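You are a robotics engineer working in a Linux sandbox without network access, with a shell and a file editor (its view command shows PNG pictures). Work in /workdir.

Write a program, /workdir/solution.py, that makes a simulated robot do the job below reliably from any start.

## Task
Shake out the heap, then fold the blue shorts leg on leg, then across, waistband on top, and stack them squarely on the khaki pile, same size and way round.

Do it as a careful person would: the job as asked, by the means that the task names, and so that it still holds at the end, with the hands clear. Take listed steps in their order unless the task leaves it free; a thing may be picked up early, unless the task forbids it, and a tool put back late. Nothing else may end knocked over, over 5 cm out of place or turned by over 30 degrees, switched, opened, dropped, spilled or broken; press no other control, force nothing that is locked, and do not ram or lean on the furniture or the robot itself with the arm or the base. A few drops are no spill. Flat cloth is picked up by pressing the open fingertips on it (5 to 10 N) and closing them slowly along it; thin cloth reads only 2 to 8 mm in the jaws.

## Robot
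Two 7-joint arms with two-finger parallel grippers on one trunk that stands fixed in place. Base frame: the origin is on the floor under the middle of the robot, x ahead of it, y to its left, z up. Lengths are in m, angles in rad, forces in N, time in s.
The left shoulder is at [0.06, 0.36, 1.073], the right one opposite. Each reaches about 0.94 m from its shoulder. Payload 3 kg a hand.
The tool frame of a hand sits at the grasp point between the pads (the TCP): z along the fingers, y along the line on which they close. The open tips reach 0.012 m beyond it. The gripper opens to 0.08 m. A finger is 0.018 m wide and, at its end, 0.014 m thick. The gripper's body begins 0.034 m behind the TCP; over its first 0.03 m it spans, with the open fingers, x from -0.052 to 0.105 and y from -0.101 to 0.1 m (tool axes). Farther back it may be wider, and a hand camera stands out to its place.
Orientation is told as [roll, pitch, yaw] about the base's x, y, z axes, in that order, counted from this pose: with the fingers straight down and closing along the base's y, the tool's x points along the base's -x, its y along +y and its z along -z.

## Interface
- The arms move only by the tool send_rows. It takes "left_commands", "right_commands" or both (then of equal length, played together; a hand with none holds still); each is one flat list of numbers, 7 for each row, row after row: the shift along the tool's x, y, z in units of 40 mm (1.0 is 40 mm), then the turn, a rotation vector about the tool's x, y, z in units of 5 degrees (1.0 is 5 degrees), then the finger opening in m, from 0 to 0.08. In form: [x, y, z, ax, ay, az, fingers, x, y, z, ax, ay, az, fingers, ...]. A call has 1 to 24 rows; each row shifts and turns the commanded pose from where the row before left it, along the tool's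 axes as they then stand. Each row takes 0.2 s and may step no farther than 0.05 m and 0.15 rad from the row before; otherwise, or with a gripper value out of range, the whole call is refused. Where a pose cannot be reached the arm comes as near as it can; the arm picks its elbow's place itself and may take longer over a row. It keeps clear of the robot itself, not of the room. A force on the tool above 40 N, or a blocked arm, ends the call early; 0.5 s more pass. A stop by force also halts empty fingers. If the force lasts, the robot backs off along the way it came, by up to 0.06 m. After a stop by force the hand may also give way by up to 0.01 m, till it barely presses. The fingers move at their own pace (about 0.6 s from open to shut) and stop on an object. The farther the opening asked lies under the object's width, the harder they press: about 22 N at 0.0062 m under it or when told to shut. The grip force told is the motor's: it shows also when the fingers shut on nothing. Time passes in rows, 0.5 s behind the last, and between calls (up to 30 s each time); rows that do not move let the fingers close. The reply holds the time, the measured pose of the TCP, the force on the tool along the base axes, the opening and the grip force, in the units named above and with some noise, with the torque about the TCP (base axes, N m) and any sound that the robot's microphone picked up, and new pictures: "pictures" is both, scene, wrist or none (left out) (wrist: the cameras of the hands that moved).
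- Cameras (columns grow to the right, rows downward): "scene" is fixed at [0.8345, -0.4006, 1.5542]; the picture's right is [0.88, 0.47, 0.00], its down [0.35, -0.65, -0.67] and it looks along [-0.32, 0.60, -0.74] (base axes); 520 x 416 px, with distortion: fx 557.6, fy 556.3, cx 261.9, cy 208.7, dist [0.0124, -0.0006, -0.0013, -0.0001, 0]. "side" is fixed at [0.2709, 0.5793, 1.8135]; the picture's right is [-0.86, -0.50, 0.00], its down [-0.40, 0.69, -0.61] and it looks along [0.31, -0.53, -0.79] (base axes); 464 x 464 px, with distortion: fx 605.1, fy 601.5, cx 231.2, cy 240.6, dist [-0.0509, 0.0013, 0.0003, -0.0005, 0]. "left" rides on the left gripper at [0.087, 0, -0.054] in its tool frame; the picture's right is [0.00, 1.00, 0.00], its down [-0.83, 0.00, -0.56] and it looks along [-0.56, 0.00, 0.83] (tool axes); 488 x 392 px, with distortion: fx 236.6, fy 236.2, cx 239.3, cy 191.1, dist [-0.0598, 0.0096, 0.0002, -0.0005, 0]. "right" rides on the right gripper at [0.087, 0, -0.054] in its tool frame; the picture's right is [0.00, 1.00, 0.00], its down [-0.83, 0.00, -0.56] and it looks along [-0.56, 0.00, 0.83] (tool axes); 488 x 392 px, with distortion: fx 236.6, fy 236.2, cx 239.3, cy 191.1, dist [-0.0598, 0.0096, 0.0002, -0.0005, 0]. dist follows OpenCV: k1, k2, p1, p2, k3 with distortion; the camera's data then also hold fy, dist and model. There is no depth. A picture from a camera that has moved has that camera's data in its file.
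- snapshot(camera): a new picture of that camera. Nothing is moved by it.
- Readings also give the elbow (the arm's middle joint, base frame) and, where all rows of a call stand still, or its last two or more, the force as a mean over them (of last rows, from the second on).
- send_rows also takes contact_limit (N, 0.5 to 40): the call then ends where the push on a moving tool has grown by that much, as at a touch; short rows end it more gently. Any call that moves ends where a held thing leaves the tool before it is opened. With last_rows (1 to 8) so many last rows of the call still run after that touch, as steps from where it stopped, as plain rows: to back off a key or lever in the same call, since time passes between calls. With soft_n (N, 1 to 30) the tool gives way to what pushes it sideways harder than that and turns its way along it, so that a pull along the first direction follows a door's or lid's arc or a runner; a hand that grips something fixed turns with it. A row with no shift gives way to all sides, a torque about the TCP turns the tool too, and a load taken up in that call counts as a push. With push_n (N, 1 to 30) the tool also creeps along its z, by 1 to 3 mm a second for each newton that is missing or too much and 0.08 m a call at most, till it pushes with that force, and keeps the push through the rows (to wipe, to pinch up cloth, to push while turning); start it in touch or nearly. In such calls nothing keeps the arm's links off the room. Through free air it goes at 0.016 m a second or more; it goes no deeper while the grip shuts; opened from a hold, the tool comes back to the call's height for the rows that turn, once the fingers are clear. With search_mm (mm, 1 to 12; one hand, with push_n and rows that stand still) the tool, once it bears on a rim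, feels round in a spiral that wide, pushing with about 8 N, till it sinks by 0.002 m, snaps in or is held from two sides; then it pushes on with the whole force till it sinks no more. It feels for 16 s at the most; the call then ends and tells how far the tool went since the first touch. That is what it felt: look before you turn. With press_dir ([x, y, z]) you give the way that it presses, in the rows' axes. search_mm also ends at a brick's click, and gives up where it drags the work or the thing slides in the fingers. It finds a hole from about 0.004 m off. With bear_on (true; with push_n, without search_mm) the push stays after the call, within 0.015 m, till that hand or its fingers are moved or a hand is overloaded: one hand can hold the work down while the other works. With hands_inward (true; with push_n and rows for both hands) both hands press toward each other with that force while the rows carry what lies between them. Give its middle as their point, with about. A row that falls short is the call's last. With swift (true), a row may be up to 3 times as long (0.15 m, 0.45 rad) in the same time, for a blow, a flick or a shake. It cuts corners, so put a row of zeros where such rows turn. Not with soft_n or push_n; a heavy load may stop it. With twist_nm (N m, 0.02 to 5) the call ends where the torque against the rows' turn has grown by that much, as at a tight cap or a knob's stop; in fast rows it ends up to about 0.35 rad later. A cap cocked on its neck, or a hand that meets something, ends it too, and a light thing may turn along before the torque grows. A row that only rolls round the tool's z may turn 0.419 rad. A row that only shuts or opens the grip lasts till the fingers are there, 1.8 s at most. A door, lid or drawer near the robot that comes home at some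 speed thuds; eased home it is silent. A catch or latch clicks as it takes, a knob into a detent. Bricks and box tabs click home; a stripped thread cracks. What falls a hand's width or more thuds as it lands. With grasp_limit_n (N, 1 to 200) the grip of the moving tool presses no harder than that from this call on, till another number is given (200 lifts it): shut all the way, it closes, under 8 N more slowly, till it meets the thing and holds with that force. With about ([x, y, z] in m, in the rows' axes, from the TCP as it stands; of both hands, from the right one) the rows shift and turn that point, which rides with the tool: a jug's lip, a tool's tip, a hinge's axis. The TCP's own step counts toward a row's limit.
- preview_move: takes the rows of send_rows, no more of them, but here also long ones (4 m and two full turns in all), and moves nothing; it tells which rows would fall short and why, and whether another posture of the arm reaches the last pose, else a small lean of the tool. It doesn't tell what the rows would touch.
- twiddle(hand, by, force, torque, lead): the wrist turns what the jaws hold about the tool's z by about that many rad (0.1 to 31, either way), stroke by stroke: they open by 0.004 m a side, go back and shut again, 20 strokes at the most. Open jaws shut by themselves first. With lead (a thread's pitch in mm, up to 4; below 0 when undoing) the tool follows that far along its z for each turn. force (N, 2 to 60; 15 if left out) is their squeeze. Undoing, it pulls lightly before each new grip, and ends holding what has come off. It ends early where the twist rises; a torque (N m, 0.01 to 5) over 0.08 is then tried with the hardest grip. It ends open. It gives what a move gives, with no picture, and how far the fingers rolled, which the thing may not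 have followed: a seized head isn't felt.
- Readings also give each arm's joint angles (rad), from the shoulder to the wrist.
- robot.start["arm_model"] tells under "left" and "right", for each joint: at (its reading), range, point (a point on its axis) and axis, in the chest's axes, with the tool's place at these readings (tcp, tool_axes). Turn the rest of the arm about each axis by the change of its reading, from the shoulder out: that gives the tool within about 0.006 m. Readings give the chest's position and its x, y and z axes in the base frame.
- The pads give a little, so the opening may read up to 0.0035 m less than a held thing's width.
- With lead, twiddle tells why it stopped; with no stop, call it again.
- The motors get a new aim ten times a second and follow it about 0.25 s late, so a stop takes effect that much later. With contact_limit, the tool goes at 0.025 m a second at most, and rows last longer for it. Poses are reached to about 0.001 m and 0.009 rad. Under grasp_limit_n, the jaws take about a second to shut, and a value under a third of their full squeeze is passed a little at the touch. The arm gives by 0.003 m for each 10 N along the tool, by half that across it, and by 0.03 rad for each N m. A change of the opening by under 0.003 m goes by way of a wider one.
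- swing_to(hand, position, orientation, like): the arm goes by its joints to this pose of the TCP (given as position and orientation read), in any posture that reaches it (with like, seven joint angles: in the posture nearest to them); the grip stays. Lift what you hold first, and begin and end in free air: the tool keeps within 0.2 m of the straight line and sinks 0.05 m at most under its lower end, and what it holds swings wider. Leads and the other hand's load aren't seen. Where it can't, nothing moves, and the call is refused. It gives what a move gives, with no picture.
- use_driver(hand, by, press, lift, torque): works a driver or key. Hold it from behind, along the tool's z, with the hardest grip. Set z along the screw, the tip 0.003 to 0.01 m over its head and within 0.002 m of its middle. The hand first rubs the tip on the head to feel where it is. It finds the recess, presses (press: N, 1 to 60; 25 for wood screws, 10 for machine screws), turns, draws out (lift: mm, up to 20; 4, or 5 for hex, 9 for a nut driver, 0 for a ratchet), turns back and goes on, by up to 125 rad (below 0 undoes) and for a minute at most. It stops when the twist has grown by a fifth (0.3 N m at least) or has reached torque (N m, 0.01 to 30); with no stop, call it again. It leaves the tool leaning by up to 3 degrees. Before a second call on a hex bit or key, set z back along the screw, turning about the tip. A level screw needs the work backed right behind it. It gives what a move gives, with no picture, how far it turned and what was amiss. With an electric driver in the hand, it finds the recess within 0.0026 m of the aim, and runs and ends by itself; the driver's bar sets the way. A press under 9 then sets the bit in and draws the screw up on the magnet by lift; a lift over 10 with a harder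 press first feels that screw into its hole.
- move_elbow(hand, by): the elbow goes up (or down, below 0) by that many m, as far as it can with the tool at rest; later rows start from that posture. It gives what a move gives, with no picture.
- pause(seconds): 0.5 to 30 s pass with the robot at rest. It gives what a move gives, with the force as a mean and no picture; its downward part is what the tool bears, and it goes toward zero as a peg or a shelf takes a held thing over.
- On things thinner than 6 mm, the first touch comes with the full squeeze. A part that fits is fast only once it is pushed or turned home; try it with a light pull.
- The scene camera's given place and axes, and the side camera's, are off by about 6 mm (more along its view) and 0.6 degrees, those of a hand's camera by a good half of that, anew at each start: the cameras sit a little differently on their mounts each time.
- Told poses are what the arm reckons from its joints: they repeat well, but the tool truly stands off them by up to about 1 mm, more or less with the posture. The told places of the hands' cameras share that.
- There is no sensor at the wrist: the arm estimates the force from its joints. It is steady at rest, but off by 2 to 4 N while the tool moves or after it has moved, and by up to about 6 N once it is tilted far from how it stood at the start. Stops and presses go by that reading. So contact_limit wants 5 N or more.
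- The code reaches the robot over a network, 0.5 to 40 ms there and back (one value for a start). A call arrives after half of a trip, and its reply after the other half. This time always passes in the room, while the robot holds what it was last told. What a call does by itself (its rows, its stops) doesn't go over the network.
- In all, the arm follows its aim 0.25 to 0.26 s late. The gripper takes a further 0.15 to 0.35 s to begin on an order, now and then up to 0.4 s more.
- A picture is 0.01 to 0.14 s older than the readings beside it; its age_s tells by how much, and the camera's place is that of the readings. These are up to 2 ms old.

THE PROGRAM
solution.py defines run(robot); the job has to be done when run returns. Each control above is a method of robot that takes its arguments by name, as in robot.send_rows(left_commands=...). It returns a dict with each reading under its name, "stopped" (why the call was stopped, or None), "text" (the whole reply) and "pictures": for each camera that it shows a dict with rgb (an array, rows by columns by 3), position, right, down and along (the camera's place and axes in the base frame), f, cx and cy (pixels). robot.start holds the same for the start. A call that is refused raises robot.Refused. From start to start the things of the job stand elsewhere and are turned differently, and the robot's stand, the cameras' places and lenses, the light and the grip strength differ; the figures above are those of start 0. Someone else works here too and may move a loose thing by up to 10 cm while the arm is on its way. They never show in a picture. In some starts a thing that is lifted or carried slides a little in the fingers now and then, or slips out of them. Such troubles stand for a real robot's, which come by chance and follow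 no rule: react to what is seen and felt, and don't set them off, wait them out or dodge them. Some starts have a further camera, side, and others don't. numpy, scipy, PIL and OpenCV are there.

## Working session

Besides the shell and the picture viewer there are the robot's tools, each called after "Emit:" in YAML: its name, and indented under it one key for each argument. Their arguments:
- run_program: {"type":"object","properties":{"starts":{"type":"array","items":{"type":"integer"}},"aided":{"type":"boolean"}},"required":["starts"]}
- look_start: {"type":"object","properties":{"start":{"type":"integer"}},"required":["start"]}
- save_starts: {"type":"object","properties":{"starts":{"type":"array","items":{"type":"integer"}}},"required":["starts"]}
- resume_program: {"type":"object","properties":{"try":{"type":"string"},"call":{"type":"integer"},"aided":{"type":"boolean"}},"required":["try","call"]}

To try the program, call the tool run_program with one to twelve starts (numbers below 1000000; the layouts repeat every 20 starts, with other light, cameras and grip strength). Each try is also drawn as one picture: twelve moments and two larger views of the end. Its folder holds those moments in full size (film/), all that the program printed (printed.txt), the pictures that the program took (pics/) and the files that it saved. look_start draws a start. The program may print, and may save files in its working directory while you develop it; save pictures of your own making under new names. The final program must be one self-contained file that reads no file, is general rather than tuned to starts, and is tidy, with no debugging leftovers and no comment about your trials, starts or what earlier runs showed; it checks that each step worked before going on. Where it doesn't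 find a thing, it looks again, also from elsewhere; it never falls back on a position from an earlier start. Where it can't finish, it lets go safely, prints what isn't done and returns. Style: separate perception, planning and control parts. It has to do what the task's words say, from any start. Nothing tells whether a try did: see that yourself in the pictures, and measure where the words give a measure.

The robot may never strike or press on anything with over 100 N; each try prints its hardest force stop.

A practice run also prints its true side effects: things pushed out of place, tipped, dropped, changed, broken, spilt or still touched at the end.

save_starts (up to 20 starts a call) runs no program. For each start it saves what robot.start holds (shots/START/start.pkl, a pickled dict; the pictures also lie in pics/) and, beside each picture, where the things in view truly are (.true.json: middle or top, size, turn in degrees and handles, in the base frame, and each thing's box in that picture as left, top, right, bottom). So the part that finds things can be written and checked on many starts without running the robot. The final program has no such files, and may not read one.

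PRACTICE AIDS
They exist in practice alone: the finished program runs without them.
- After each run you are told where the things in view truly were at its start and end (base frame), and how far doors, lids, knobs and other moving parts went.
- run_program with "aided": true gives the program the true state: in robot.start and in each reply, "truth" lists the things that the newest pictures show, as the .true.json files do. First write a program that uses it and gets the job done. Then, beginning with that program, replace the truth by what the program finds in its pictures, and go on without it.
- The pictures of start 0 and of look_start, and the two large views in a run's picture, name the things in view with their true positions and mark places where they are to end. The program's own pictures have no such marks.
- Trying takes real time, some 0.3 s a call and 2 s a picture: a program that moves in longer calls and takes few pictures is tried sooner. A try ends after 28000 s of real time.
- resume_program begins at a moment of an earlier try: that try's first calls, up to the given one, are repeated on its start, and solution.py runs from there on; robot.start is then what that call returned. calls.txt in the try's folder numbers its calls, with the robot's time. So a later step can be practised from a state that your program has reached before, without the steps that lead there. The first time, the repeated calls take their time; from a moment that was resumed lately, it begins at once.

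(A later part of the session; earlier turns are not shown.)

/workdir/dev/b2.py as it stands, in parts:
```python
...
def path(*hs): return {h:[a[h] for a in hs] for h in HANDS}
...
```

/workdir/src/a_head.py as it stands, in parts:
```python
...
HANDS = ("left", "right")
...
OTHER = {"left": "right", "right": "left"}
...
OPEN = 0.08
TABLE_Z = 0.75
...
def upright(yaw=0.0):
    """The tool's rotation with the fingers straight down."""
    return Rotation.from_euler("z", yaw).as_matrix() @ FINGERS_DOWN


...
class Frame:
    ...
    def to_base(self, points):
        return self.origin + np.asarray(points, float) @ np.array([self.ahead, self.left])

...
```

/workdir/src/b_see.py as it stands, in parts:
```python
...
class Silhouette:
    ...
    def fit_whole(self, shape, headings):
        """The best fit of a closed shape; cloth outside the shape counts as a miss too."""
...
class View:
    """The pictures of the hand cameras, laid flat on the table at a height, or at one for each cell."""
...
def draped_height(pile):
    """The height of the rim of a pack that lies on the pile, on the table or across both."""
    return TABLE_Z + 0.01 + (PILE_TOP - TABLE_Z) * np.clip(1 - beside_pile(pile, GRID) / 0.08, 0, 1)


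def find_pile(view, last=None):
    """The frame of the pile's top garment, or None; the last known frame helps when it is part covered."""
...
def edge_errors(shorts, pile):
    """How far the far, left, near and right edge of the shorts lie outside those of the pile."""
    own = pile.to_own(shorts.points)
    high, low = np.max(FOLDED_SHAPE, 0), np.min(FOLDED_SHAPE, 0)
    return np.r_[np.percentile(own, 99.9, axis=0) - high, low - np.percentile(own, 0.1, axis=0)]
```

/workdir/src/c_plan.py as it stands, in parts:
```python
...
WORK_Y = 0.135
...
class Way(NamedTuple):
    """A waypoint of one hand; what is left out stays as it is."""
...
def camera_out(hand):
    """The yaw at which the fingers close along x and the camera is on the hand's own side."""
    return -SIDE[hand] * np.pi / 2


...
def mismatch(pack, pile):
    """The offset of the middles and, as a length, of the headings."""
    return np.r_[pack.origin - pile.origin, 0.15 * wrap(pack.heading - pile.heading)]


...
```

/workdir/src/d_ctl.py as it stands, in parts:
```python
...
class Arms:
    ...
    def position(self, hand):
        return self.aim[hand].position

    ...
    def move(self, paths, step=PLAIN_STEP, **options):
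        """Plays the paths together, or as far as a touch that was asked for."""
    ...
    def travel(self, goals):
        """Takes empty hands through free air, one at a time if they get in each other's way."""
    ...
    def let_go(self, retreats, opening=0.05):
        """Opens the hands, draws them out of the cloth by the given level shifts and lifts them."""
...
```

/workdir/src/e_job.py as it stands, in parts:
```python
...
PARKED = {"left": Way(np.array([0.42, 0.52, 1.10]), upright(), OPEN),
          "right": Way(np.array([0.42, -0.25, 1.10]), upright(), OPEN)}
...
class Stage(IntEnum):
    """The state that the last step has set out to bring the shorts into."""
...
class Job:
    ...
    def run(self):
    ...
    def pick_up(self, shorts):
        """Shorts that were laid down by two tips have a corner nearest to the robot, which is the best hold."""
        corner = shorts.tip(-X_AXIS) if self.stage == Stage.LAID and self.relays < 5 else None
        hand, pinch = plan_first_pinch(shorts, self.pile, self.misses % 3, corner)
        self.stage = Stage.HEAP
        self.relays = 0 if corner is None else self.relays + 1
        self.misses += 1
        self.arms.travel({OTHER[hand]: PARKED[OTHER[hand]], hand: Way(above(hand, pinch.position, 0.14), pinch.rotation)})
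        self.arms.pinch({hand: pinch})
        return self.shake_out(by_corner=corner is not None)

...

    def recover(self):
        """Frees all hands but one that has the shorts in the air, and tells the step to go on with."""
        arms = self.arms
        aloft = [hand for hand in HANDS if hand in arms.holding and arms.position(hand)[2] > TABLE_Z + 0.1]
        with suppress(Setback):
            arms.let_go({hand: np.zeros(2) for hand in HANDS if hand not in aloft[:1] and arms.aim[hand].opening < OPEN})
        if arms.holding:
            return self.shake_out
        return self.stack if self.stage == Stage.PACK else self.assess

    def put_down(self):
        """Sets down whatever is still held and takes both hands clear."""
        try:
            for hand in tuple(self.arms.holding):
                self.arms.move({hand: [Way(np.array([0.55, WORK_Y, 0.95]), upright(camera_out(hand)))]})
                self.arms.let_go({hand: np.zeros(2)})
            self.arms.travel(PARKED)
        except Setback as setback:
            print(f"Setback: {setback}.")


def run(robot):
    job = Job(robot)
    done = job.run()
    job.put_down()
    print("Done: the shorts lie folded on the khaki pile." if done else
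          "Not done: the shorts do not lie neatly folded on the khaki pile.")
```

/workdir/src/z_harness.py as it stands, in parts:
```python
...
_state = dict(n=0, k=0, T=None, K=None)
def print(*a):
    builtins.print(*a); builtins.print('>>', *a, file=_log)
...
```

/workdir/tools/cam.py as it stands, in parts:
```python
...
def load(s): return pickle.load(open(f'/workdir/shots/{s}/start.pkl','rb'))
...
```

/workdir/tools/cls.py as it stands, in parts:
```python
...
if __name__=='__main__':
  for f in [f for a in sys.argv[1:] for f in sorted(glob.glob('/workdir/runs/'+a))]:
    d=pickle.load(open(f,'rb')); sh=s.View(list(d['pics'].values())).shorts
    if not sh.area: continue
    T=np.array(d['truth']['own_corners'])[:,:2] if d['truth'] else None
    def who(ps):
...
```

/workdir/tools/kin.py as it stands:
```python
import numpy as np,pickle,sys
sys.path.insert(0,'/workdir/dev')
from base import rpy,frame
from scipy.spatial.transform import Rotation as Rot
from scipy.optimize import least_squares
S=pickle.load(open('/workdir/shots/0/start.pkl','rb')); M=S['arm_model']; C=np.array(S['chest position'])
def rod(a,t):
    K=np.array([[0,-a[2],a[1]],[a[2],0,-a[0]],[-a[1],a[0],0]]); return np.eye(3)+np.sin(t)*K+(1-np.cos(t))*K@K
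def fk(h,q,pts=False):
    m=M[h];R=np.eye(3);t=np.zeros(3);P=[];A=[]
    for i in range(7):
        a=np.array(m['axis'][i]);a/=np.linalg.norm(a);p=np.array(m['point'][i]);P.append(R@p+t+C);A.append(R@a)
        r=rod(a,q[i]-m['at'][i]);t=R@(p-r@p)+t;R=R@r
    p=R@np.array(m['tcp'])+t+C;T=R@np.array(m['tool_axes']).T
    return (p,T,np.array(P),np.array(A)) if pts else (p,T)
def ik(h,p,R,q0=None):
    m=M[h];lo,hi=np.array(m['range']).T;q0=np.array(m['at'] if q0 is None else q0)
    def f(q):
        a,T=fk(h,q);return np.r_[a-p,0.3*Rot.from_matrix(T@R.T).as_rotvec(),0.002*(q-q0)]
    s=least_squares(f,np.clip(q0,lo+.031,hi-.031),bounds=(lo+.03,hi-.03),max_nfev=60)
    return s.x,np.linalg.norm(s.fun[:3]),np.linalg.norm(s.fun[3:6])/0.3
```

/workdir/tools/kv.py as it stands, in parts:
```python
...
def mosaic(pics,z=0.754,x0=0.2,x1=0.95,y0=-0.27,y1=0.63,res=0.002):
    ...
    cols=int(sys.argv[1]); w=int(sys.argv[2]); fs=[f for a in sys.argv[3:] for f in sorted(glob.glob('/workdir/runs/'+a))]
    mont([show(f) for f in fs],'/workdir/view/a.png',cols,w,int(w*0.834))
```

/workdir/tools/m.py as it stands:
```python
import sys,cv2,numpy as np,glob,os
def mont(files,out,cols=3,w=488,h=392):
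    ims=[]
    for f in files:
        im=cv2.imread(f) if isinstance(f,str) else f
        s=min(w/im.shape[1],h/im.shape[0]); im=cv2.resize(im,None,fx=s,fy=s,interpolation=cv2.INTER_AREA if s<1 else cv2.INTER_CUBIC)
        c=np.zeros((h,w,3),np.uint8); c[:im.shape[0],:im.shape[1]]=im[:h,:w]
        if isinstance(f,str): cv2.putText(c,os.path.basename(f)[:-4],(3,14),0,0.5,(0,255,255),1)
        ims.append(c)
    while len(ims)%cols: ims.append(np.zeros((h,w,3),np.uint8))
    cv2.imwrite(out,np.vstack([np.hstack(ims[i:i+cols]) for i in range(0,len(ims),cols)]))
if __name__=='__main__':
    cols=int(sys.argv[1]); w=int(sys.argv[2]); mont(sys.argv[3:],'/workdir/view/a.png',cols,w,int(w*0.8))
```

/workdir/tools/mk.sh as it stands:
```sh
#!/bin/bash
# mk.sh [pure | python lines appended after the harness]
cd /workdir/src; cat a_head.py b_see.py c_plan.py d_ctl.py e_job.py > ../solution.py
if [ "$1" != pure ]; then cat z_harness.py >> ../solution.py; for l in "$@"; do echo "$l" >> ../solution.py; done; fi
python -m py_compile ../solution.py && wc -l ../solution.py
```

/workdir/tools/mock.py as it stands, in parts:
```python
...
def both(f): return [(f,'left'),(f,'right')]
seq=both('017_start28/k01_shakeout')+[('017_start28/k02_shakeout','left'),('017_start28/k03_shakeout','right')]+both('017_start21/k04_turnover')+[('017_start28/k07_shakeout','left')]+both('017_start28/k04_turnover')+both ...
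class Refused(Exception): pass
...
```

```bash
cd /workdir; python - <<'E'
def sub(f,a,b,cnt=1):
    s=open(f).read(); assert a in s,(f,a); open(f,'w').write(s.replace(a,b,cnt))
def between(f,a,b,new):
    s=open(f).read(); i=s.index(a); j=s.index(b,i); open(f,'w').write(s[:i]+new+s[j:])
J='src/e_job.py'
sub(J,'        self.misses += 1\n','')
between(J,'    def recover(','def run(robot)','''    def recover(self):
        """Frees the hands, but for one that has the shorts in the air, and tells the step to go on with."""
        arms = self.arms
        self.misses += 1
        aloft = [hand for hand in HANDS if hand in arms.holding and arms.position(hand)[2] > TABLE_Z + 0.1]
        with suppress(Setback):
            arms.let_go({hand: np.zeros(2) for hand in HANDS if hand not in aloft[:1] and arms.aim[hand].opening < OPEN})
        if arms.holding and self.misses % 3:
            return self.shake_out
        self.put_down()
        return self.stack if self.stage == Stage.PACK else self.assess

    def put_down(self):
        """Sets whatever is still held down in the middle of the table."""
        for hand in tuple(self.arms.holding):
            with suppress(Setback):
                self.arms.travel({OTHER[hand]: PARKED[OTHER[hand]]})
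                self.arms.move({hand: [Way(np.array([0.55, WORK_Y, height]), upright(camera_out(hand))) for height in (1.2, 0.88)]})
            self.arms.let_go({hand: np.zeros(2)})

    def finish(self):
        self.put_down()
        with suppress(Setback):
            self.arms.travel(PARKED)


''')
sub(J,'''    done = job.run()
    job.put_down()''','''    done = job.run()
    job.finish()''')
sub('tools/mock.py',"('017_start28/k07_shakeout','left')","('017_start28/k08_shakeout','right')")
E
python tools/mock.py 2>&1 | cut -c1-200 | tail -n +32
```

```text
26  l9 [0.48  0.105 1.522] g0.000 r9 [ 0.42  -0.25   1.102] g0.080 []
27  l10 [0.5   0.395 1.132] g0.000 r10 [ 0.42  -0.095  1.052] g0.080 []
   snap right 017_start28/k08_shakeout right
28  r8 [ 0.511 -0.012  0.77 ] g0.060 []
29  r8 [ 0.511 -0.012  0.77 ] g0.000 ['push_n']
30  l7 [0.42  0.427 1.272] g0.000 r7 [ 0.42  -0.097  1.272] g0.000 []
31  l5 [0.42  0.437 1.272] g0.000 r5 [ 0.42  -0.107  1.272] g0.000 []
32  l19 [0.78  0.437 0.777] g0.000 r19 [ 0.78  -0.107  0.777] g0.000 []
33  l5 [0.792 0.437 0.885] g0.080 r5 [ 0.792 -0.107  0.885] g0.080 []
34  l7 [0.44  0.33  1.172] g0.080 r7 [ 0.44  -0.02   1.172] g0.080 []
   snap left 017_start28/k04_turnover left
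   snap right 017_start28/k04_turnover right
35  l11 [0.758 0.445 0.769] g0.060 r11 [ 0.429 -0.052  0.769] g0.060 []
36  l8 [0.758 0.445 0.769] g0.000 r8 [ 0.429 -0.052  0.769] g0.000 ['push_n']
37  l8 [0.42  0.448 1.272] g0.000 r8 [ 0.42  -0.117  1.272] g0.000 []
38  l5 [0.42  0.458 1.272] g0.000 r5 [ 0.42  -0.127  1.272] g0.000 []
39  l19 [0.78  0.458 0.777] g0.000 r19 [ 0.78  -0.127  0.777] g0.000 []
40  l5 [0.792 0.458 0.885] g0.080 r5 [ 0.792 -0.127  0.885] g0.080 []
41  l7 [0.44  0.33  1.172] g0.080 r7 [ 0.44  -0.02   1.172] g0.080 []
   snap left 005_start0/k05_laid left
   snap right 005_start0/k05_laid right
42  l10 [0.379 0.343 0.769] g0.060 r10 [ 0.734 -0.114  0.769] g0.060 []
43  l8 [0.379 0.343 0.769] g0.000 r8 [ 0.734 -0.114  0.769] g0.000 ['push_n']
44  l8 [0.42  0.444 1.272] g0.000 r8 [ 0.42  -0.114  1.272] g0.000 []
45  l5 [0.42  0.454 1.272] g0.000 r5 [ 0.42  -0.124  1.272] g0.000 []
46  l19 [0.78  0.454 0.777] g0.000 r19 [ 0.78  -0.124  0.777] g0.000 []
47  l5 [0.792 0.454 0.885] g0.080 r5 [ 0.792 -0.124  0.885] g0.080 []
48  l7 [0.44  0.33  1.172] g0.080 r7 [ 0.44  -0.02   1.172] g0.080 []
   snap left 017_start29/k04_turnover left
   snap right 017_start29/k04_turnover right
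49  l9 [0.36  0.308 0.768] g0.050 r9 [ 0.369 -0.008  0.768] g0.050 []
50  l8 [0.36  0.308 0.768] g0.000 r8 [ 0.369 -0.008  0.768] g0.000 ['push_n']
51  l2 [0.39  0.303 0.888] g0.000 r2 [ 0.369 -0.008  0.888] g0.000 []
52  l5 [0.42  0.288 1.272] g0.000 r5 [ 0.42  -0.017  1.272] g0.000 []
53  l1 [0.42  0.308 1.272] g0.000 r1 [ 0.42  -0.037  1.272] g0.000 ['contact_limit']
54  l5 [0.42  0.309 1.272] g0.000 r5 [ 0.42  -0.028  1.272] g0.000 []
55  l19 [0.76  0.309 0.777] g0.000 r19 [ 0.76  -0.028  0.777] g0.000 []
56  l5 [0.772 0.309 0.885] g0.080 r5 [ 0.772 -0.028  0.885] g0.080 []
57  l7 [0.44  0.33  1.172] g0.080 r7 [ 0.44  -0.02   1.172] g0.080 []
   snap left 017_start20/k19_foldlegs left
   snap right 017_start20/k19_foldlegs right
58  l9 [0.659 0.344 0.982] g0.080 r9 [0.37  0.2   0.982] g0.080 []
59  l9 [0.699 0.344 0.768] g0.038 r9 [0.351 0.404 0.768] g0.040 []
60  l8 [0.7   0.328 0.768] g0.000 r8 [0.363 0.393 0.768] g0.000 ['push_n']
61  l16 [ 0.72  -0.053  0.782] g0.000 r16 [ 0.378 -0.155  0.787] g0.000 []
62  l5 [ 0.721 -0.078  0.89 ] g0.080 r5 [ 0.36  -0.176  0.895] g0.080 []
63  r2 [ 0.39  -0.214  0.962] g0.080 []
swing right [ 0.06 -0.48  0.08  2.42  0.04  1.19  0.11]
64  l7 [0.44  0.33  1.172] g0.080 r7 [ 0.44 -0.02  1.17] g0.080 []
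   snap left 017_start27/k08_foldlegs left
   snap right 017_start27/k08_foldlegs right
65  l7 [0.484 0.121 1.002] g0.080 r7 [ 0.502 -0.148  1.   ] g0.080 []
66  l6 [0.514 0.081 0.77 ] g0.076 r6 [ 0.532 -0.108  0.768] g0.076 []
67  l8 [0.517 0.082 0.77 ] g0.000 r8 [ 0.529 -0.108  0.768] g0.000 ['push_n']
68  l7 [0.533 0.109 1.043] g0.000 r7 [ 0.552 -0.081  1.043] g0.000 []
69  l10 [0.66  0.452 1.053] g0.000 r10 [0.674 0.262 1.053] g0.000 []
70  l13 [0.386 0.432 0.818] g0.000 r13 [0.399 0.242 0.806] g0.000 []
71  l5 [0.387 0.434 0.926] g0.080 r5 [0.387 0.241 0.914] g0.080 []
72  l2 [0.437 0.494 0.983] g0.080 r2 [0.437 0.181 0.983] g0.080 []
73  l7 [0.488 0.446 1.123] g0.080 r7 [ 0.42  -0.25   1.103] g0.080 []
   snap left 016_start10/k01_pack left
Far, left, near and right edge beyond the pile's, in mm: [ -63. -212.   99.  214.]
74  l7 [0.499 0.47  0.809] g0.063 []
75  l1 [0.499 0.47  0.767] g0.063 ['contact_limit']
76  l8 [0.5   0.442 0.767] g0.000 ['push_n']
77  l11 [0.515 0.686 0.812] g0.000 []
78  l5 [0.511 0.701 0.92 ] g0.080 []
79  l5 [0.49  0.584 1.122] g0.080 r5 [ 0.42  -0.25   1.103] g0.080 []
   snap left 012_start10/k01_end left
The pack is out of shape.
80  l5 [0.44  0.33  1.172] g0.080 r5 [ 0.44  -0.02   1.173] g0.080 []
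   snap left 012_start10/k01_end left
Traceback (most recent call last):
  File "/workdir/tools/mock.py", line 33, in <module>
    mod.run(Mock())
    ~~~~~~~^^^^^^^^
  File "sol", line 1085, in run
  File "sol", line 849, in run
  File "sol", line 864, in assess
  File "sol", line 889, in survey
  File "sol", line 721, in pictures
  File "/workdir/tools/mock.py", line 32, in snapshot
    f,c=seq.pop(0); print('   snap',camera,f,c); return {'pictures':{camera:P(f)[c]}}
        ~~~~~~~^^^
IndexError: pop from empty list
```

```bash
cd /workdir; ls runs/01[1-6]*/k*; cat > tools/pv.py <<'E'
# pv.py cols width globs: overhead views of the pile region with fits
import sys; sys.path.insert(0,'/workdir/tools')
from cls import *
import kv,cv2
from m import mont
ims=[]
for f in [f for a in sys.argv[3:] for f in sorted(glob.glob('/workdir/runs/'+a))]:
    d=pickle.load(open(f,'rb')); p=d['pics']['left']
    first=sorted(glob.glob(f.rsplit('/',1)[0]+'/k*.pkl'))
    pile=None
    for g in (first if 'stack' in f else ['/workdir/runs/005_start10/k01_heap.pkl',f]):
        if g>f and 'stack' in f: break
        if 'shakeout' in g: continue
        pile=s.find_pile(s.View([pickle.load(open(g,'rb'))['pics']['left']],s.PILE_TOP),pile) or pile
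    sh=s.View([p],s.draped_height(pile)).shorts
    im,px=kv.mosaic([p],z=0.788,x0=0.3,x1=0.76,y0=0.1,y1=0.8,res=0.001); im=im[...,::-1].copy()
    fit=sh.fit_whole(s.FOLDED_SHAPE,np.radians([-20,0,20]))
    for fr,c in ((pile,(0,255,255)),(fit.frame,(255,0,255))): cv2.polylines(im,[np.int32([px(q) for q in fr.to_base(s.FOLDED_SHAPE)])],True,c,1)
    if d['truth']:
        for i,c in enumerate(d['truth']['own_corners']+[d['truth']['neck']]): cv2.circle(im,px(c),3,(0,0,255) if i<2 else (0,255,0),-1)
    t=f"{f[18:-4]} A{sh.area:.3f} {fit.typical*1e3:.1f}/{fit.worst*1e3:.0f} e{np.round(s.edge_errors(sh,pile)*1e3)}"
    cv2.putText(im,t,(3,18),0,0.6,(0,255,255),2); print(t,'mis',np.round(s.mismatch(fit.frame,pile)*1e3),d['truth'] and (d['truth']['centre'],d['truth']['size'],d['truth']['yaw']),d.get('khaki') and (d['khaki']['centre'],d['khaki']['yaw']),pile.origin.round(3),np.degrees(pile.heading).round(1)); ims.append(im)
w=int(sys.argv[2]); mont(ims,'/workdir/view/a.png',int(sys.argv[1]),w,int(w*460/700))
E
python tools/pv.py 3 620 '012*/k*end*' '015*/k*' '016*/k*pack*'
```

```text
runs/011_start10/k01_pack.pkl
runs/012_start10/k01_end.pkl
runs/013_start10/k01_end.pkl
runs/014_start10/k01_pack.pkl
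runs/014_start10/k02_end.pkl
runs/015_start10/k01_pack.pkl
runs/015_start10/k02_end.pkl
runs/016_start10/k01_pack.pklTraceback (most recent call last):
  File "/workdir/tools/pv.py", line 22, in <module>
    cv2.putText(im,t,(3,18),0,0.6,(0,255,255),2); print(t,'mis',np.round(s.mismatch(fit.frame,pile)*1e3),d['truth'] and (d['truth']['centre'],d['truth']['size'],d['truth']['yaw']),d.get('khaki') and (d['khaki']['centre'],d['khaki']['yaw']),pile.origin.round(3),np.degrees(pile.heading).round(1)); ims.append(im)
                                                                                                                                              ~~~~~~~~~~^^^^^^^^
KeyError: 'size'
```

View /workdir/view/a.png

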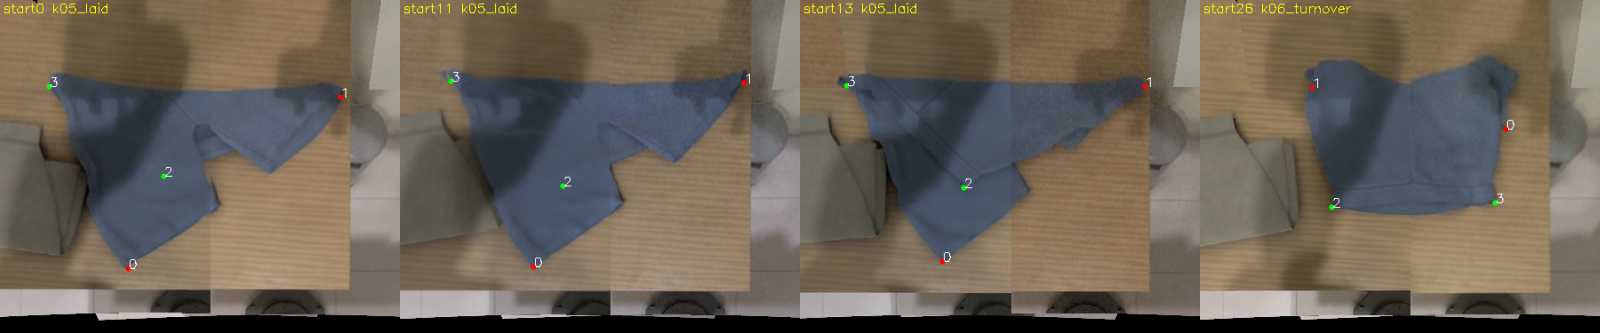

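```bash
cd /workdir; python - <<'E'
import pickle; print(pickle.load(open('runs/016_start10/k01_pack.pkl','rb'))['truth'])
E
sed -i "s/(d\['truth'\]\['centre'\],d\['truth'\]\['size'\],d\['truth'\]\['yaw'\])/d['truth'].get('centre')/" tools/pv.py; python tools/pv.py 3 620 '012*/k*end*' '015*/k*' '016*/k*pack*'
```

```text
{'name': 'blue work shorts', 'centre': [0.489, 0.366, 0.77], 'corners': [[0.365, 0.484, 0.768], [0.397, 0.214, 0.767], [0.59, 0.217, 0.756], [0.63, 0.495, 0.802]], 'top_z': 0.812, 'own_corners': [[0.543, 0.255, 0.751], [0.59, 0.217, 0.756], [0.634, 0.312, 0.767], [0.622, 0.338, 0.767]], 'lies_open': 0.29, 'neck': [0.633, 0.493, 0.793]}
start10/k01_end A0.063 10.3/66 e[ 7. -7. -2. -3.] mis [ 6. -9. -6.] [0.516, 0.593, 0.797] None [0.53  0.582] 14.6
start10/k01_pack A0.075 9.1/43 e[ -43. -182.  107.  180.] mis [ -46. -209.  -29.] [0.502, 0.415, 0.782] None [0.53  0.581] 14.4
start10/k02_end A0.076 7.7/50 e[25.  9. 19. -7.] mis [-19.  -7.   3.] [0.522, 0.62, 0.798] None [0.53  0.582] 14.6
start10/k01_pack A0.069 5.3/32 e[ -63. -212.   99.  214.] mis [ -34. -245.  -29.] [0.489, 0.366, 0.77] None [0.53  0.584] 14.6
```

View /workdir/view/a.png

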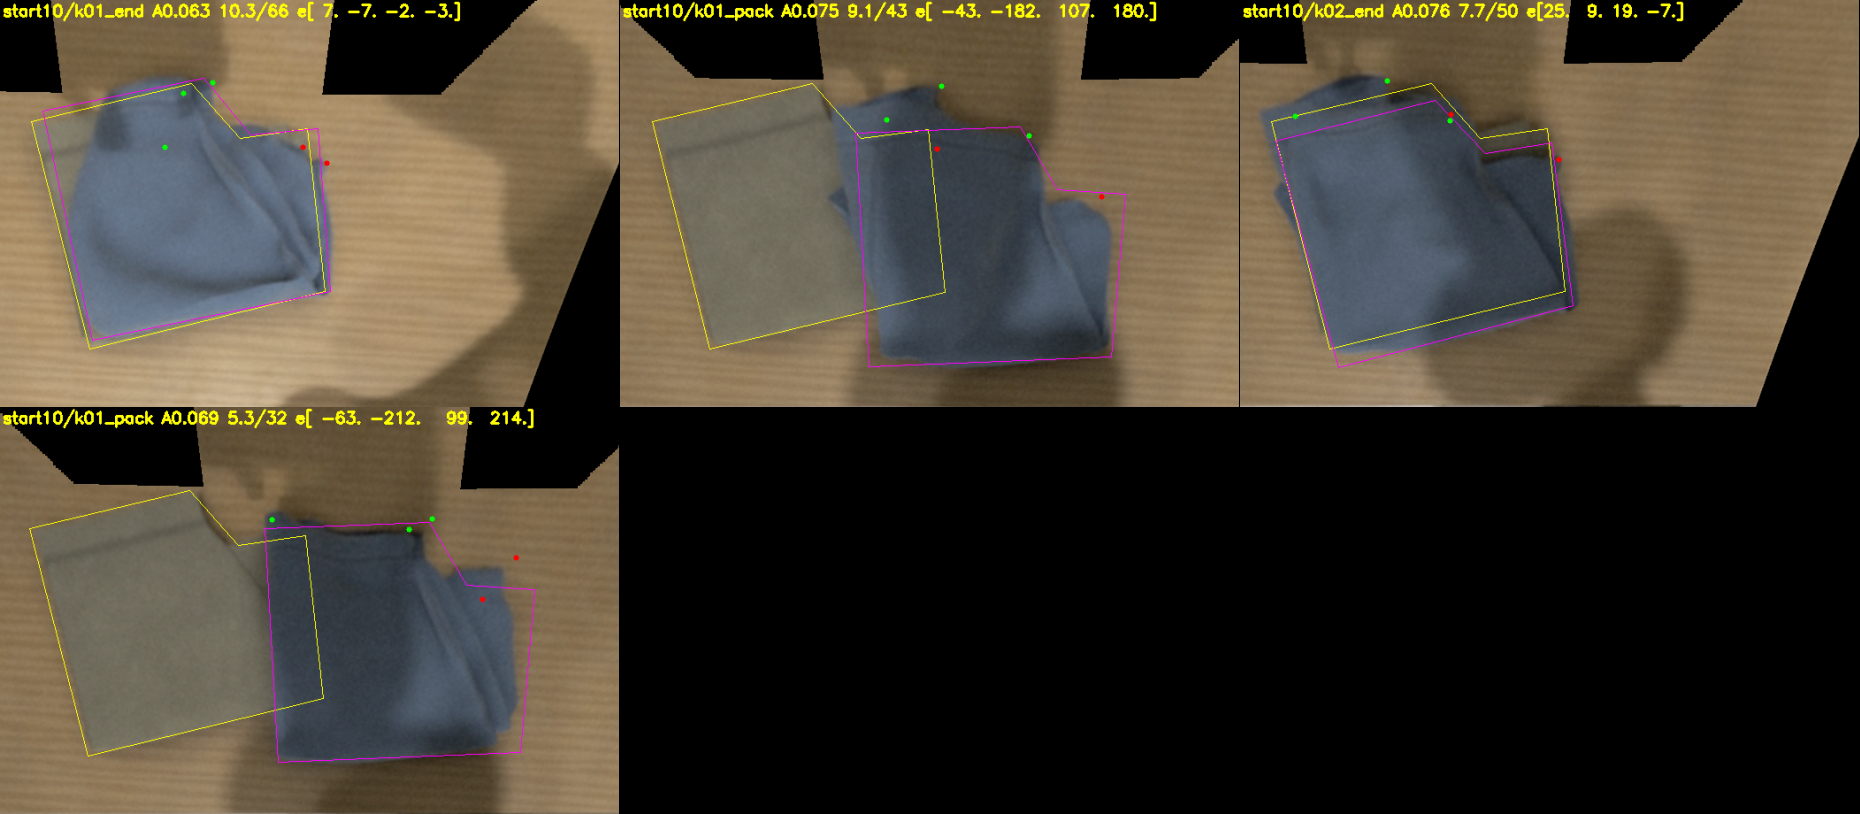

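```bash
cd /workdir; cat > dev/stop1.py <<'E'
def _STOP(name, job):
    t = job.arms.reading['clock']
    if name == 'stack': _state['stacked'] = True
    if name in ('pick_up', 'spread_by_waistband', 'spread_by_hems') and _state.get('stacked'): return True
    return t > dict(pick_up=230, shake_out=250, spread_by_hems=290, spread_by_waistband=330, fold_legs=370, fold_across=400).get(name, 480)
E
tools/mk.sh "$(cat dev/stop1.py)"
```

```text
1149 ../solution.py
```

Emit:
run_program:
  starts: [30,31,32,33,34,35,36,37,38,39,40,41]
  aided: true

```text
start 30: the program ran to its end; ended at 269 s after 98 calls; force stops 0; side effects: none; picture: runs/018_start30/film.png
truly, at the start (base frame, m): blue work shorts middle [0.553, 0.125, 0.781], its own corners (two of the hem, then the upper outer ends) [[0.506, 0.145, 0.752], [0.521, 0.015, 0.751], [0.637, 0.006, 0.755], [0.652, 0.162, 0.752]], the middle of its top edge [0.58, 0.049, 0.752], 19% lying open
truly, at the end (base frame, m): blue work shorts middle [0.678, 0.219, 0.76], its own corners (two of the hem, then the upper outer ends) [[0.347, 0.282, 0.763], [0.756, -0.121, 0.751], [0.59, 0.255, 0.763], [0.735, 0.431, 0.783]], the middle of its top edge [0.726, 0.389, 0.769], 53% lying open; folded khaki shorts middle [0.54, 0.583, 0.774], turned -75.0 degrees; folded khaki shorts middle [0.532, 0.59, 0.758], turned -78.0 degrees
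step pick_up 2
step shake_out 13
step pick_up 109
step shake_out 118
step spread_by_hems 152
step spread_by_hems 183
step spread_by_hems 207
step spread_by_hems 233
step pick_up 262
Giving up: dev stop.
Not done: the shorts do not lie neatly folded on the khaki pile.

start 31: the program ran to its end; ended at 302 s after 113 calls; force stops 0; side effects: none; picture: runs/018_start31/film.png
truly, at the start (base frame, m): blue work shorts middle [0.553, 0.124, 0.781], its own corners (two of the hem, then the upper outer ends) [[0.506, 0.144, 0.752], [0.521, 0.015, 0.751], [0.637, 0.006, 0.755], [0.652, 0.162, 0.752]], the middle of its top edge [0.58, 0.049, 0.752], 19% lying open; folded khaki shorts middle [0.547, 0.547, 0.774], turned -80.0 degrees
truly, at the end (base frame, m): blue work shorts middle [0.674, 0.195, 0.761], its own corners (two of the hem, then the upper outer ends) [[0.365, 0.315, 0.762], [0.839, -0.126, 0.752], [0.56, 0.183, 0.758], [0.812, 0.446, 0.761]], the middle of its top edge [0.666, 0.335, 0.758], 48% lying open; folded khaki shorts middle [0.547, 0.547, 0.774], turned -80.0 degrees; folded khaki shorts middle [0.541, 0.551, 0.758], turned -83.0 degrees
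step pick_up 2
step shake_out 13
Setback: the left arm fell short of its path.
step shake_out 64
step spread_by_hems 160
step spread_by_hems 195
step spread_by_hems 228
Setback: the left arm fell short of its path.
step spread_by_hems 241
step spread_by_hems 268
step pick_up 295
Giving up: dev stop.
Not done: the shorts do not lie neatly folded on the khaki pile.

start 32: the program ran to its end; ended at 274 s after 101 calls; force stops 0; side effects: none; picture: runs/018_start32/film.png
truly, at the start (base frame, m): blue work shorts middle [0.553, 0.125, 0.781], its own corners (two of the hem, then the upper outer ends) [[0.506, 0.145, 0.752], [0.521, 0.015, 0.751], [0.637, 0.006, 0.755], [0.652, 0.162, 0.752]], the middle of its top edge [0.58, 0.049, 0.752], 19% lying open
truly, at the end (base frame, m): blue work shorts middle [0.598, 0.143, 0.755], its own corners (two of the hem, then the upper outer ends) [[0.377, 0.42, 0.751], [0.371, -0.154, 0.762], [0.733, -0.056, 0.759], [0.728, 0.319, 0.762]], the middle of its top edge [0.715, 0.135, 0.758], 83% lying open; folded khaki shorts middle [0.531, 0.582, 0.774], turned -91.0 degrees; folded khaki shorts middle [0.523, 0.582, 0.758], turned -93.0 degrees
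step pick_up 2
step shake_out 14
step spread_by_waistband 117
step spread_by_waistband 149
step spread_by_waistband 179
step spread_by_waistband 208
step spread_by_waistband 242
step pick_up 272
Giving up: dev stop.
Not done: the shorts do not lie neatly folded on the khaki pile.

start 33: the program ran to its end; ended at 185 s after 80 calls; force stops 0; side effects: none; picture: runs/018_start33/film.png
truly, at the start (base frame, m): blue work shorts middle [0.557, 0.116, 0.781], its own corners (two of the hem, then the upper outer ends) [[0.603, 0.096, 0.752], [0.589, 0.225, 0.751], [0.473, 0.235, 0.755], [0.457, 0.079, 0.752]], the middle of its top edge [0.53, 0.192, 0.751], 19% lying open; folded khaki shorts middle [0.546, 0.587, 0.774], turned -85.0 degrees; folded khaki shorts middle [0.539, 0.588, 0.758], turned -87.0 degrees
truly, at the end (base frame, m): blue work shorts middle [0.542, 0.53, 0.793], its own corners (two of the hem, then the upper outer ends) [[0.584, 0.294, 0.756], [0.561, 0.324, 0.778], [0.666, 0.54, 0.809], [0.651, 0.521, 0.801]], the middle of its top edge [0.667, 0.708, 0.786], 28% lying open; folded khaki shorts middle [0.546, 0.588, 0.774], turned -85.0 degrees; folded khaki shorts middle [0.539, 0.588, 0.758], turned -87.0 degrees
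step pick_up 2
step shake_out 12
step spread_by_hems 59
step spread_by_waistband 82
step fold_legs 123
step fold_across 148
step stack 168
Far, left, near and right edge beyond the pile's, in mm: [ -42. -221.   52.  214.]
step stack 180
The pack is out of shape.
step pick_up 184
Giving up: dev stop.
Not done: the shorts do not lie neatly folded on the khaki pile.

start 34: the program ran to its end; ended at 209 s after 92 calls; force stops 2, the hardest at 40 N; side effects: none; picture: runs/018_start34/film.png
truly, at the start (base frame, m): blue work shorts middle [0.557, 0.116, 0.781], its own corners (two of the hem, then the upper outer ends) [[0.603, 0.096, 0.752], [0.589, 0.225, 0.751], [0.473, 0.234, 0.755], [0.458, 0.078, 0.752]], the middle of its top edge [0.53, 0.191, 0.751], 19% lying open
truly, at the end (base frame, m): blue work shorts middle [0.53, 0.52, 0.794], its own corners (two of the hem, then the upper outer ends) [[0.529, 0.295, 0.752], [0.503, 0.301, 0.787], [0.664, 0.524, 0.794], [0.639, 0.506, 0.814]], the middle of its top edge [0.671, 0.655, 0.786], 28% lying open; folded khaki shorts middle [0.547, 0.583, 0.774], turned -90.0 degrees; folded khaki shorts middle [0.539, 0.578, 0.758], turned -92.0 degrees
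step pick_up 2
step shake_out 10
step spread_by_hems 56
Setback: stopped in row 5 (left hand): the force on the tool passed its limit at 40 N (the readings are from after the stop); the commanded pose is now the measured one.
step spread_by_hems 66
Setback: stopped in row 7 (left hand): the force on the tool passed its limit at 40 N (the readings are from after the stop); the commanded pose is now the measured one.
step spread_by_hems 78
step spread_by_waistband 104
step fold_legs 140
step fold_across 164
step stack 188
Far, left, near and right edge beyond the pile's, in mm: [ -47. -219.   49.  199.]
step stack 201
The pack is out of shape.
step pick_up 206
Giving up: dev stop.
Not done: the shorts do not lie neatly folded on the khaki pile.

start 35: the program ran to its end; ended at 203 s after 86 calls; force stops 0; side effects: none; picture: runs/018_start35/film.png
truly, at the start (base frame, m): blue work shorts middle [0.553, 0.125, 0.781], its own corners (two of the hem, then the upper outer ends) [[0.506, 0.145, 0.752], [0.521, 0.015, 0.751], [0.637, 0.006, 0.755], [0.652, 0.162, 0.752]], the middle of its top edge [0.58, 0.049, 0.752], 19% lying open; folded khaki shorts middle [0.516, 0.585, 0.774], turned -80.0 degrees; folded khaki shorts middle [0.51, 0.589, 0.758], turned -83.0 degrees
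truly, at the end (base frame, m): blue work shorts middle [0.516, 0.533, 0.795], its own corners (two of the hem, then the upper outer ends) [[0.551, 0.327, 0.765], [0.577, 0.315, 0.754], [0.606, 0.514, 0.801], [0.624, 0.542, 0.809]], the middle of its top edge [0.634, 0.695, 0.785], 27% lying open; folded khaki shorts middle [0.516, 0.585, 0.774], turned -80.0 degrees; folded khaki shorts middle [0.51, 0.589, 0.758], turned -83.0 degrees
step pick_up 2
step shake_out 10
step spread_by_hems 77
step spread_by_waistband 100
step fold_legs 126
step fold_across 154
Setback: the left arm fell short of its path.
step stack 181
Far, left, near and right edge beyond the pile's, in mm: [ -32. -223.   53.  217.]
step stack 198
The pack is out of shape.
step pick_up 201
Giving up: dev stop.
Not done: the shorts do not lie neatly folded on the khaki pile.

start 36: the program ran to its end; ended at 389 s after 142 calls; force stops 2, the hardest at 40 N; side effects: none; picture: runs/018_start36/film.png
truly, at the start (base frame, m): blue work shorts middle [0.553, 0.124, 0.781], its own corners (two of the hem, then the upper outer ends) [[0.506, 0.144, 0.752], [0.521, 0.015, 0.751], [0.637, 0.006, 0.755], [0.652, 0.162, 0.752]], the middle of its top edge [0.58, 0.049, 0.752], 19% lying open
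truly, at the end (base frame, m): blue work shorts middle [0.581, -0.009, 0.761], its own corners (two of the hem, then the upper outer ends) [[0.371, -0.14, 0.79], [0.369, -0.175, 0.761], [0.807, -0.032, 0.778], [0.739, 0.056, 0.79]], the middle of its top edge [0.783, 0.147, 0.754], 47% lying open; folded khaki shorts middle [0.524, 0.59, 0.774], turned -85.0 degrees; folded khaki shorts middle [0.517, 0.591, 0.758], turned -87.0 degrees
step pick_up 2
step shake_out 13
step spread_by_hems 67
Setback: stopped in row 6 (right hand): the force on the tool passed its limit at 40 N (the readings are from after the stop); the commanded pose is now the measured one.
step spread_by_hems 78
Setback: stopped in row 6 (right hand): the force on the tool passed its limit at 40 N (the readings are from after the stop); the commanded pose is now the measured one.
step spread_by_hems 89
step spread_by_waistband 126
step spread_by_waistband 162
step pick_up 197
step shake_out 206
step spread_by_waistband 258
step spread_by_waistband 298
step spread_by_waistband 328
step fold_legs 362
step pick_up 387
Giving up: dev stop.
Not done: the shorts do not lie neatly folded on the khaki pile.

start 37: the program ran to its end; ended at 392 s after 161 calls; force stops 0; side effects: none; picture: runs/018_start37/film.png
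truly, at the start (base frame, m): blue work shorts middle [0.553, 0.125, 0.781], its own corners (two of the hem, then the upper outer ends) [[0.506, 0.145, 0.752], [0.521, 0.015, 0.751], [0.637, 0.006, 0.755], [0.652, 0.162, 0.752]], the middle of its top edge [0.58, 0.049, 0.752], 19% lying open; folded khaki shorts middle [0.494, 0.557, 0.774], turned -93.0 degrees; folded khaki shorts middle [0.485, 0.559, 0.758], turned -95.0 degrees
truly, at the end (base frame, m): blue work shorts middle [0.47, 0.558, 0.792], its own corners (two of the hem, then the upper outer ends) [[0.515, 0.376, 0.766], [0.485, 0.388, 0.766], [0.622, 0.532, 0.816], [0.617, 0.512, 0.8]], the middle of its top edge [0.625, 0.682, 0.784], 31% lying open; folded khaki shorts middle [0.494, 0.557, 0.774], turned -93.0 degrees; folded khaki shorts middle [0.485, 0.559, 0.758], turned -95.0 degrees
step pick_up 2
step shake_out 10
step pick_up 110
step shake_out 125
step pick_up 157
step shake_out 172
step spread_by_waistband 206
step spread_by_waistband 239
step fold_legs 275
step fold_across 304
Setback: the left arm fell short of its path.
step stack 326
Far, left, near and right edge beyond the pile's, in mm: [ -41. -229.   50.  223.]
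step stack 345
Far, left, near and right edge beyond the pile's, in mm: [ -5. -18.   7.  28.]
step stack 355
Far, left, near and right edge beyond the pile's, in mm: [ -1. -13.   2.  26.]
step stack 365
Far, left, near and right edge beyond the pile's, in mm: [ -1. -12.   2.  26.]
step stack 375
Far, left, near and right edge beyond the pile's, in mm: [ -0. -11.   2.  27.]
step stack 386
Far, left, near and right edge beyond the pile's, in mm: [ -0. -11.   2.  26.]
The pack does not match the pile.
step pick_up 390
Giving up: dev stop.
Not done: the shorts do not lie neatly folded on the khaki pile.

start 38: the program ran to its end; ended at 320 s after 116 calls; force stops 1, the hardest at 40 N; side effects: none; picture: runs/018_start38/film.png
truly, at the start (base frame, m): blue work shorts middle [0.553, 0.124, 0.781], its own corners (two of the hem, then the upper outer ends) [[0.506, 0.144, 0.752], [0.521, 0.015, 0.751], [0.637, 0.006, 0.755], [0.652, 0.162, 0.752]], the middle of its top edge [0.58, 0.049, 0.752], 19% lying open
truly, at the end (base frame, m): blue work shorts middle [0.513, 0.151, 0.779], its own corners (two of the hem, then the upper outer ends) [[0.529, 0.158, 0.797], [0.403, 0.018, 0.757], [0.591, 0.118, 0.754], [0.515, 0.253, 0.77]], the middle of its top edge [0.474, 0.265, 0.753], 20% lying open; folded khaki shorts middle [0.551, 0.593, 0.774], turned -77.0 degrees; folded khaki shorts middle [0.545, 0.599, 0.758], turned -79.0 degrees
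step pick_up 2
step shake_out 10
step spread_by_hems 99
step spread_by_waistband 135
step spread_by_waistband 170
step spread_by_waistband 197
step spread_by_waistband 225
Setback: the right hand holds no cloth.
step shake_out 241
Setback: stopped in row 6 (right hand): the force on the tool passed its limit at 40 N (the readings are from after the stop); the commanded pose is now the measured one.
step shake_out 305
Giving up: dev stop.
Not done: the shorts do not lie neatly folded on the khaki pile.

start 39: the program ran to its end; ended at 233 s after 84 calls; force stops 0; side effects: none; picture: runs/018_start39/film.png
truly, at the start (base frame, m): blue work shorts middle [0.557, 0.116, 0.781], its own corners (two of the hem, then the upper outer ends) [[0.603, 0.096, 0.752], [0.589, 0.225, 0.751], [0.473, 0.235, 0.755], [0.457, 0.079, 0.752]], the middle of its top edge [0.53, 0.192, 0.751], 19% lying open; folded khaki shorts middle [0.536, 0.547, 0.774], turned -102.0 degrees; folded khaki shorts middle [0.534, 0.557, 0.758], turned -105.0 degrees
truly, at the end (base frame, m): blue work shorts middle [0.559, 0.142, 0.755], its own corners (two of the hem, then the upper outer ends) [[0.32, -0.15, 0.764], [0.325, 0.402, 0.759], [0.793, 0.326, 0.769], [0.789, -0.038, 0.763]], the middle of its top edge [0.791, 0.137, 0.762], 92% lying open; folded khaki shorts middle [0.536, 0.547, 0.774], turned -102.0 degrees; folded khaki shorts middle [0.534, 0.557, 0.758], turned -105.0 degrees
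step pick_up 2
step shake_out 12
step spread_by_hems 68
step spread_by_waistband 100
step spread_by_waistband 133
step spread_by_waistband 165
step spread_by_waistband 195
step pick_up 230
Giving up: dev stop.
Not done: the shorts do not lie neatly folded on the khaki pile.

start 40: the program ran to its end; ended at 240 s after 82 calls; force stops 0; side effects: none; picture: runs/018_start40/film.png
truly, at the start (base frame, m): blue work shorts middle [0.557, 0.116, 0.781], its own corners (two of the hem, then the upper outer ends) [[0.603, 0.096, 0.752], [0.589, 0.225, 0.751], [0.473, 0.235, 0.755], [0.457, 0.079, 0.752]], the middle of its top edge [0.53, 0.192, 0.751], 19% lying open; folded khaki shorts middle [0.524, 0.584, 0.774], turned -98.0 degrees; folded khaki shorts middle [0.518, 0.592, 0.758], turned -100.0 degrees
truly, at the end (base frame, m): blue work shorts middle [0.603, 0.105, 0.761], its own corners (two of the hem, then the upper outer ends) [[0.475, 0.012, 0.751], [0.677, 0.361, 0.752], [0.613, 0.063, 0.785], [0.656, 0.018, 0.757]], the middle of its top edge [0.495, 0.084, 0.8], 58% lying open; folded khaki shorts middle [0.524, 0.584, 0.774], turned -98.0 degrees; folded khaki shorts middle [0.518, 0.592, 0.758], turned -100.0 degrees
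step pick_up 2
step shake_out 12
step pick_up 124
step shake_out 134
step spread_by_waistband 176
step spread_by_waistband 208
step pick_up 237
Giving up: dev stop.
Not done: the shorts do not lie neatly folded on the khaki pile.

start 41: the program ran to its end; ended at 336 s after 130 calls; force stops 2, the hardest at 40 N; side effects: none; picture: runs/018_start41/film.png
truly, at the start (base frame, m): blue work shorts middle [0.553, 0.124, 0.781], its own corners (two of the hem, then the upper outer ends) [[0.506, 0.144, 0.752], [0.521, 0.015, 0.751], [0.637, 0.006, 0.755], [0.652, 0.162, 0.752]], the middle of its top edge [0.58, 0.049, 0.752], 19% lying open; folded khaki shorts middle [0.524, 0.546, 0.774], turned -92.0 degrees; folded khaki shorts middle [0.516, 0.548, 0.758], turned -95.0 degrees
truly, at the end (base frame, m): blue work shorts middle [0.633, 0.193, 0.764], its own corners (two of the hem, then the upper outer ends) [[0.776, -0.072, 0.751], [0.348, 0.356, 0.761], [0.798, 0.405, 0.755], [0.657, 0.24, 0.762]], the middle of its top edge [0.674, 0.334, 0.753], 52% lying open; folded khaki shorts middle [0.531, 0.556, 0.774], turned -93.0 degrees; folded khaki shorts middle [0.515, 0.547, 0.758], turned -95.0 degrees
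step pick_up 2
step shake_out 10
step spread_by_hems 81
Setback: the left hand holds no cloth.
step spread_by_hems 99
Setback: stopped in row 7 (right hand): the force on the tool passed its limit at 40 N (the readings are from after the stop); the commanded pose is now the measured one.
step spread_by_hems 116
Setback: stopped in row 7 (right hand): the force on the tool passed its limit at 40 N (the readings are from after the stop); the commanded pose is now the measured one.
step spread_by_hems 132
step spread_by_waistband 170
step fold_legs 203
step pick_up 226
step shake_out 238
step spread_by_hems 329
Giving up: dev stop.
Not done: the shorts do not lie neatly folded on the khaki pile.
```

```bash
cd /workdir; ls runs/018_start3[0-3] | head -80 | tr '\n' ' '; python tools/kv.py 7 270 '018_start3[0146]/k*assessLAID.pkl' '018_start41/k*assessLAID.pkl'
```

```text
runs/018_start30: calls.txt film film.png k01_assessHEAP.pkl k02_shakeout.pkl k03_shakeout.pkl k04_shakeout.pkl k05_shakeout.pkl k06_assessLAID.pkl k07_shakeout.pkl k08_assessLAID.pkl k09_assessLAID.pkl k10_assessLAID.pkl k11_assessLAID.pkl k12_assessLAID.pkl log.txt pics printed.txt solution.py  runs/018_start31: calls.txt film film.png k01_assessHEAP.pkl k02_shakeout.pkl k03_shakeout.pkl k04_shakeout.pkl k05_shakeout.pkl k06_shakeout.pkl k07_shakeout.pkl k08_shakeout.pkl k09_assessLAID.pkl k10_assessLAID.pkl k11_assessLAID.pkl k12_assessLAID.pkl k13_assessLAID.pkl k14_assessLAID.pkl log.txt pics printed.txt solution.py  runs/018_start32: calls.txt film film.png k01_assessHEAP.pkl k02_shakeout.pkl k03_shakeout.pkl k04_shakeout.pkl k05_shakeout.pkl k06_assessLAID.pkl k07_assessFLAT.pkl k08_assessFLAT.pkl k09_assessFLAT.pkl k10_assessFLAT.pkl k11_assessFLAT.pkl log.txt pics printed.txt solution.py  runs/018_start33: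 calls.txt film film.png k01_assessHEAP.pkl k02_shakeout.pkl k03_shakeout.pkl k04_assessLAID.pkl k05_assessLAID.pkl k06_assessFLAT.pkl k07_assessHALF.pkl k08_stack.pkl k09_stack.pkl k10_assessHALF.pkl log.txt pics 
```

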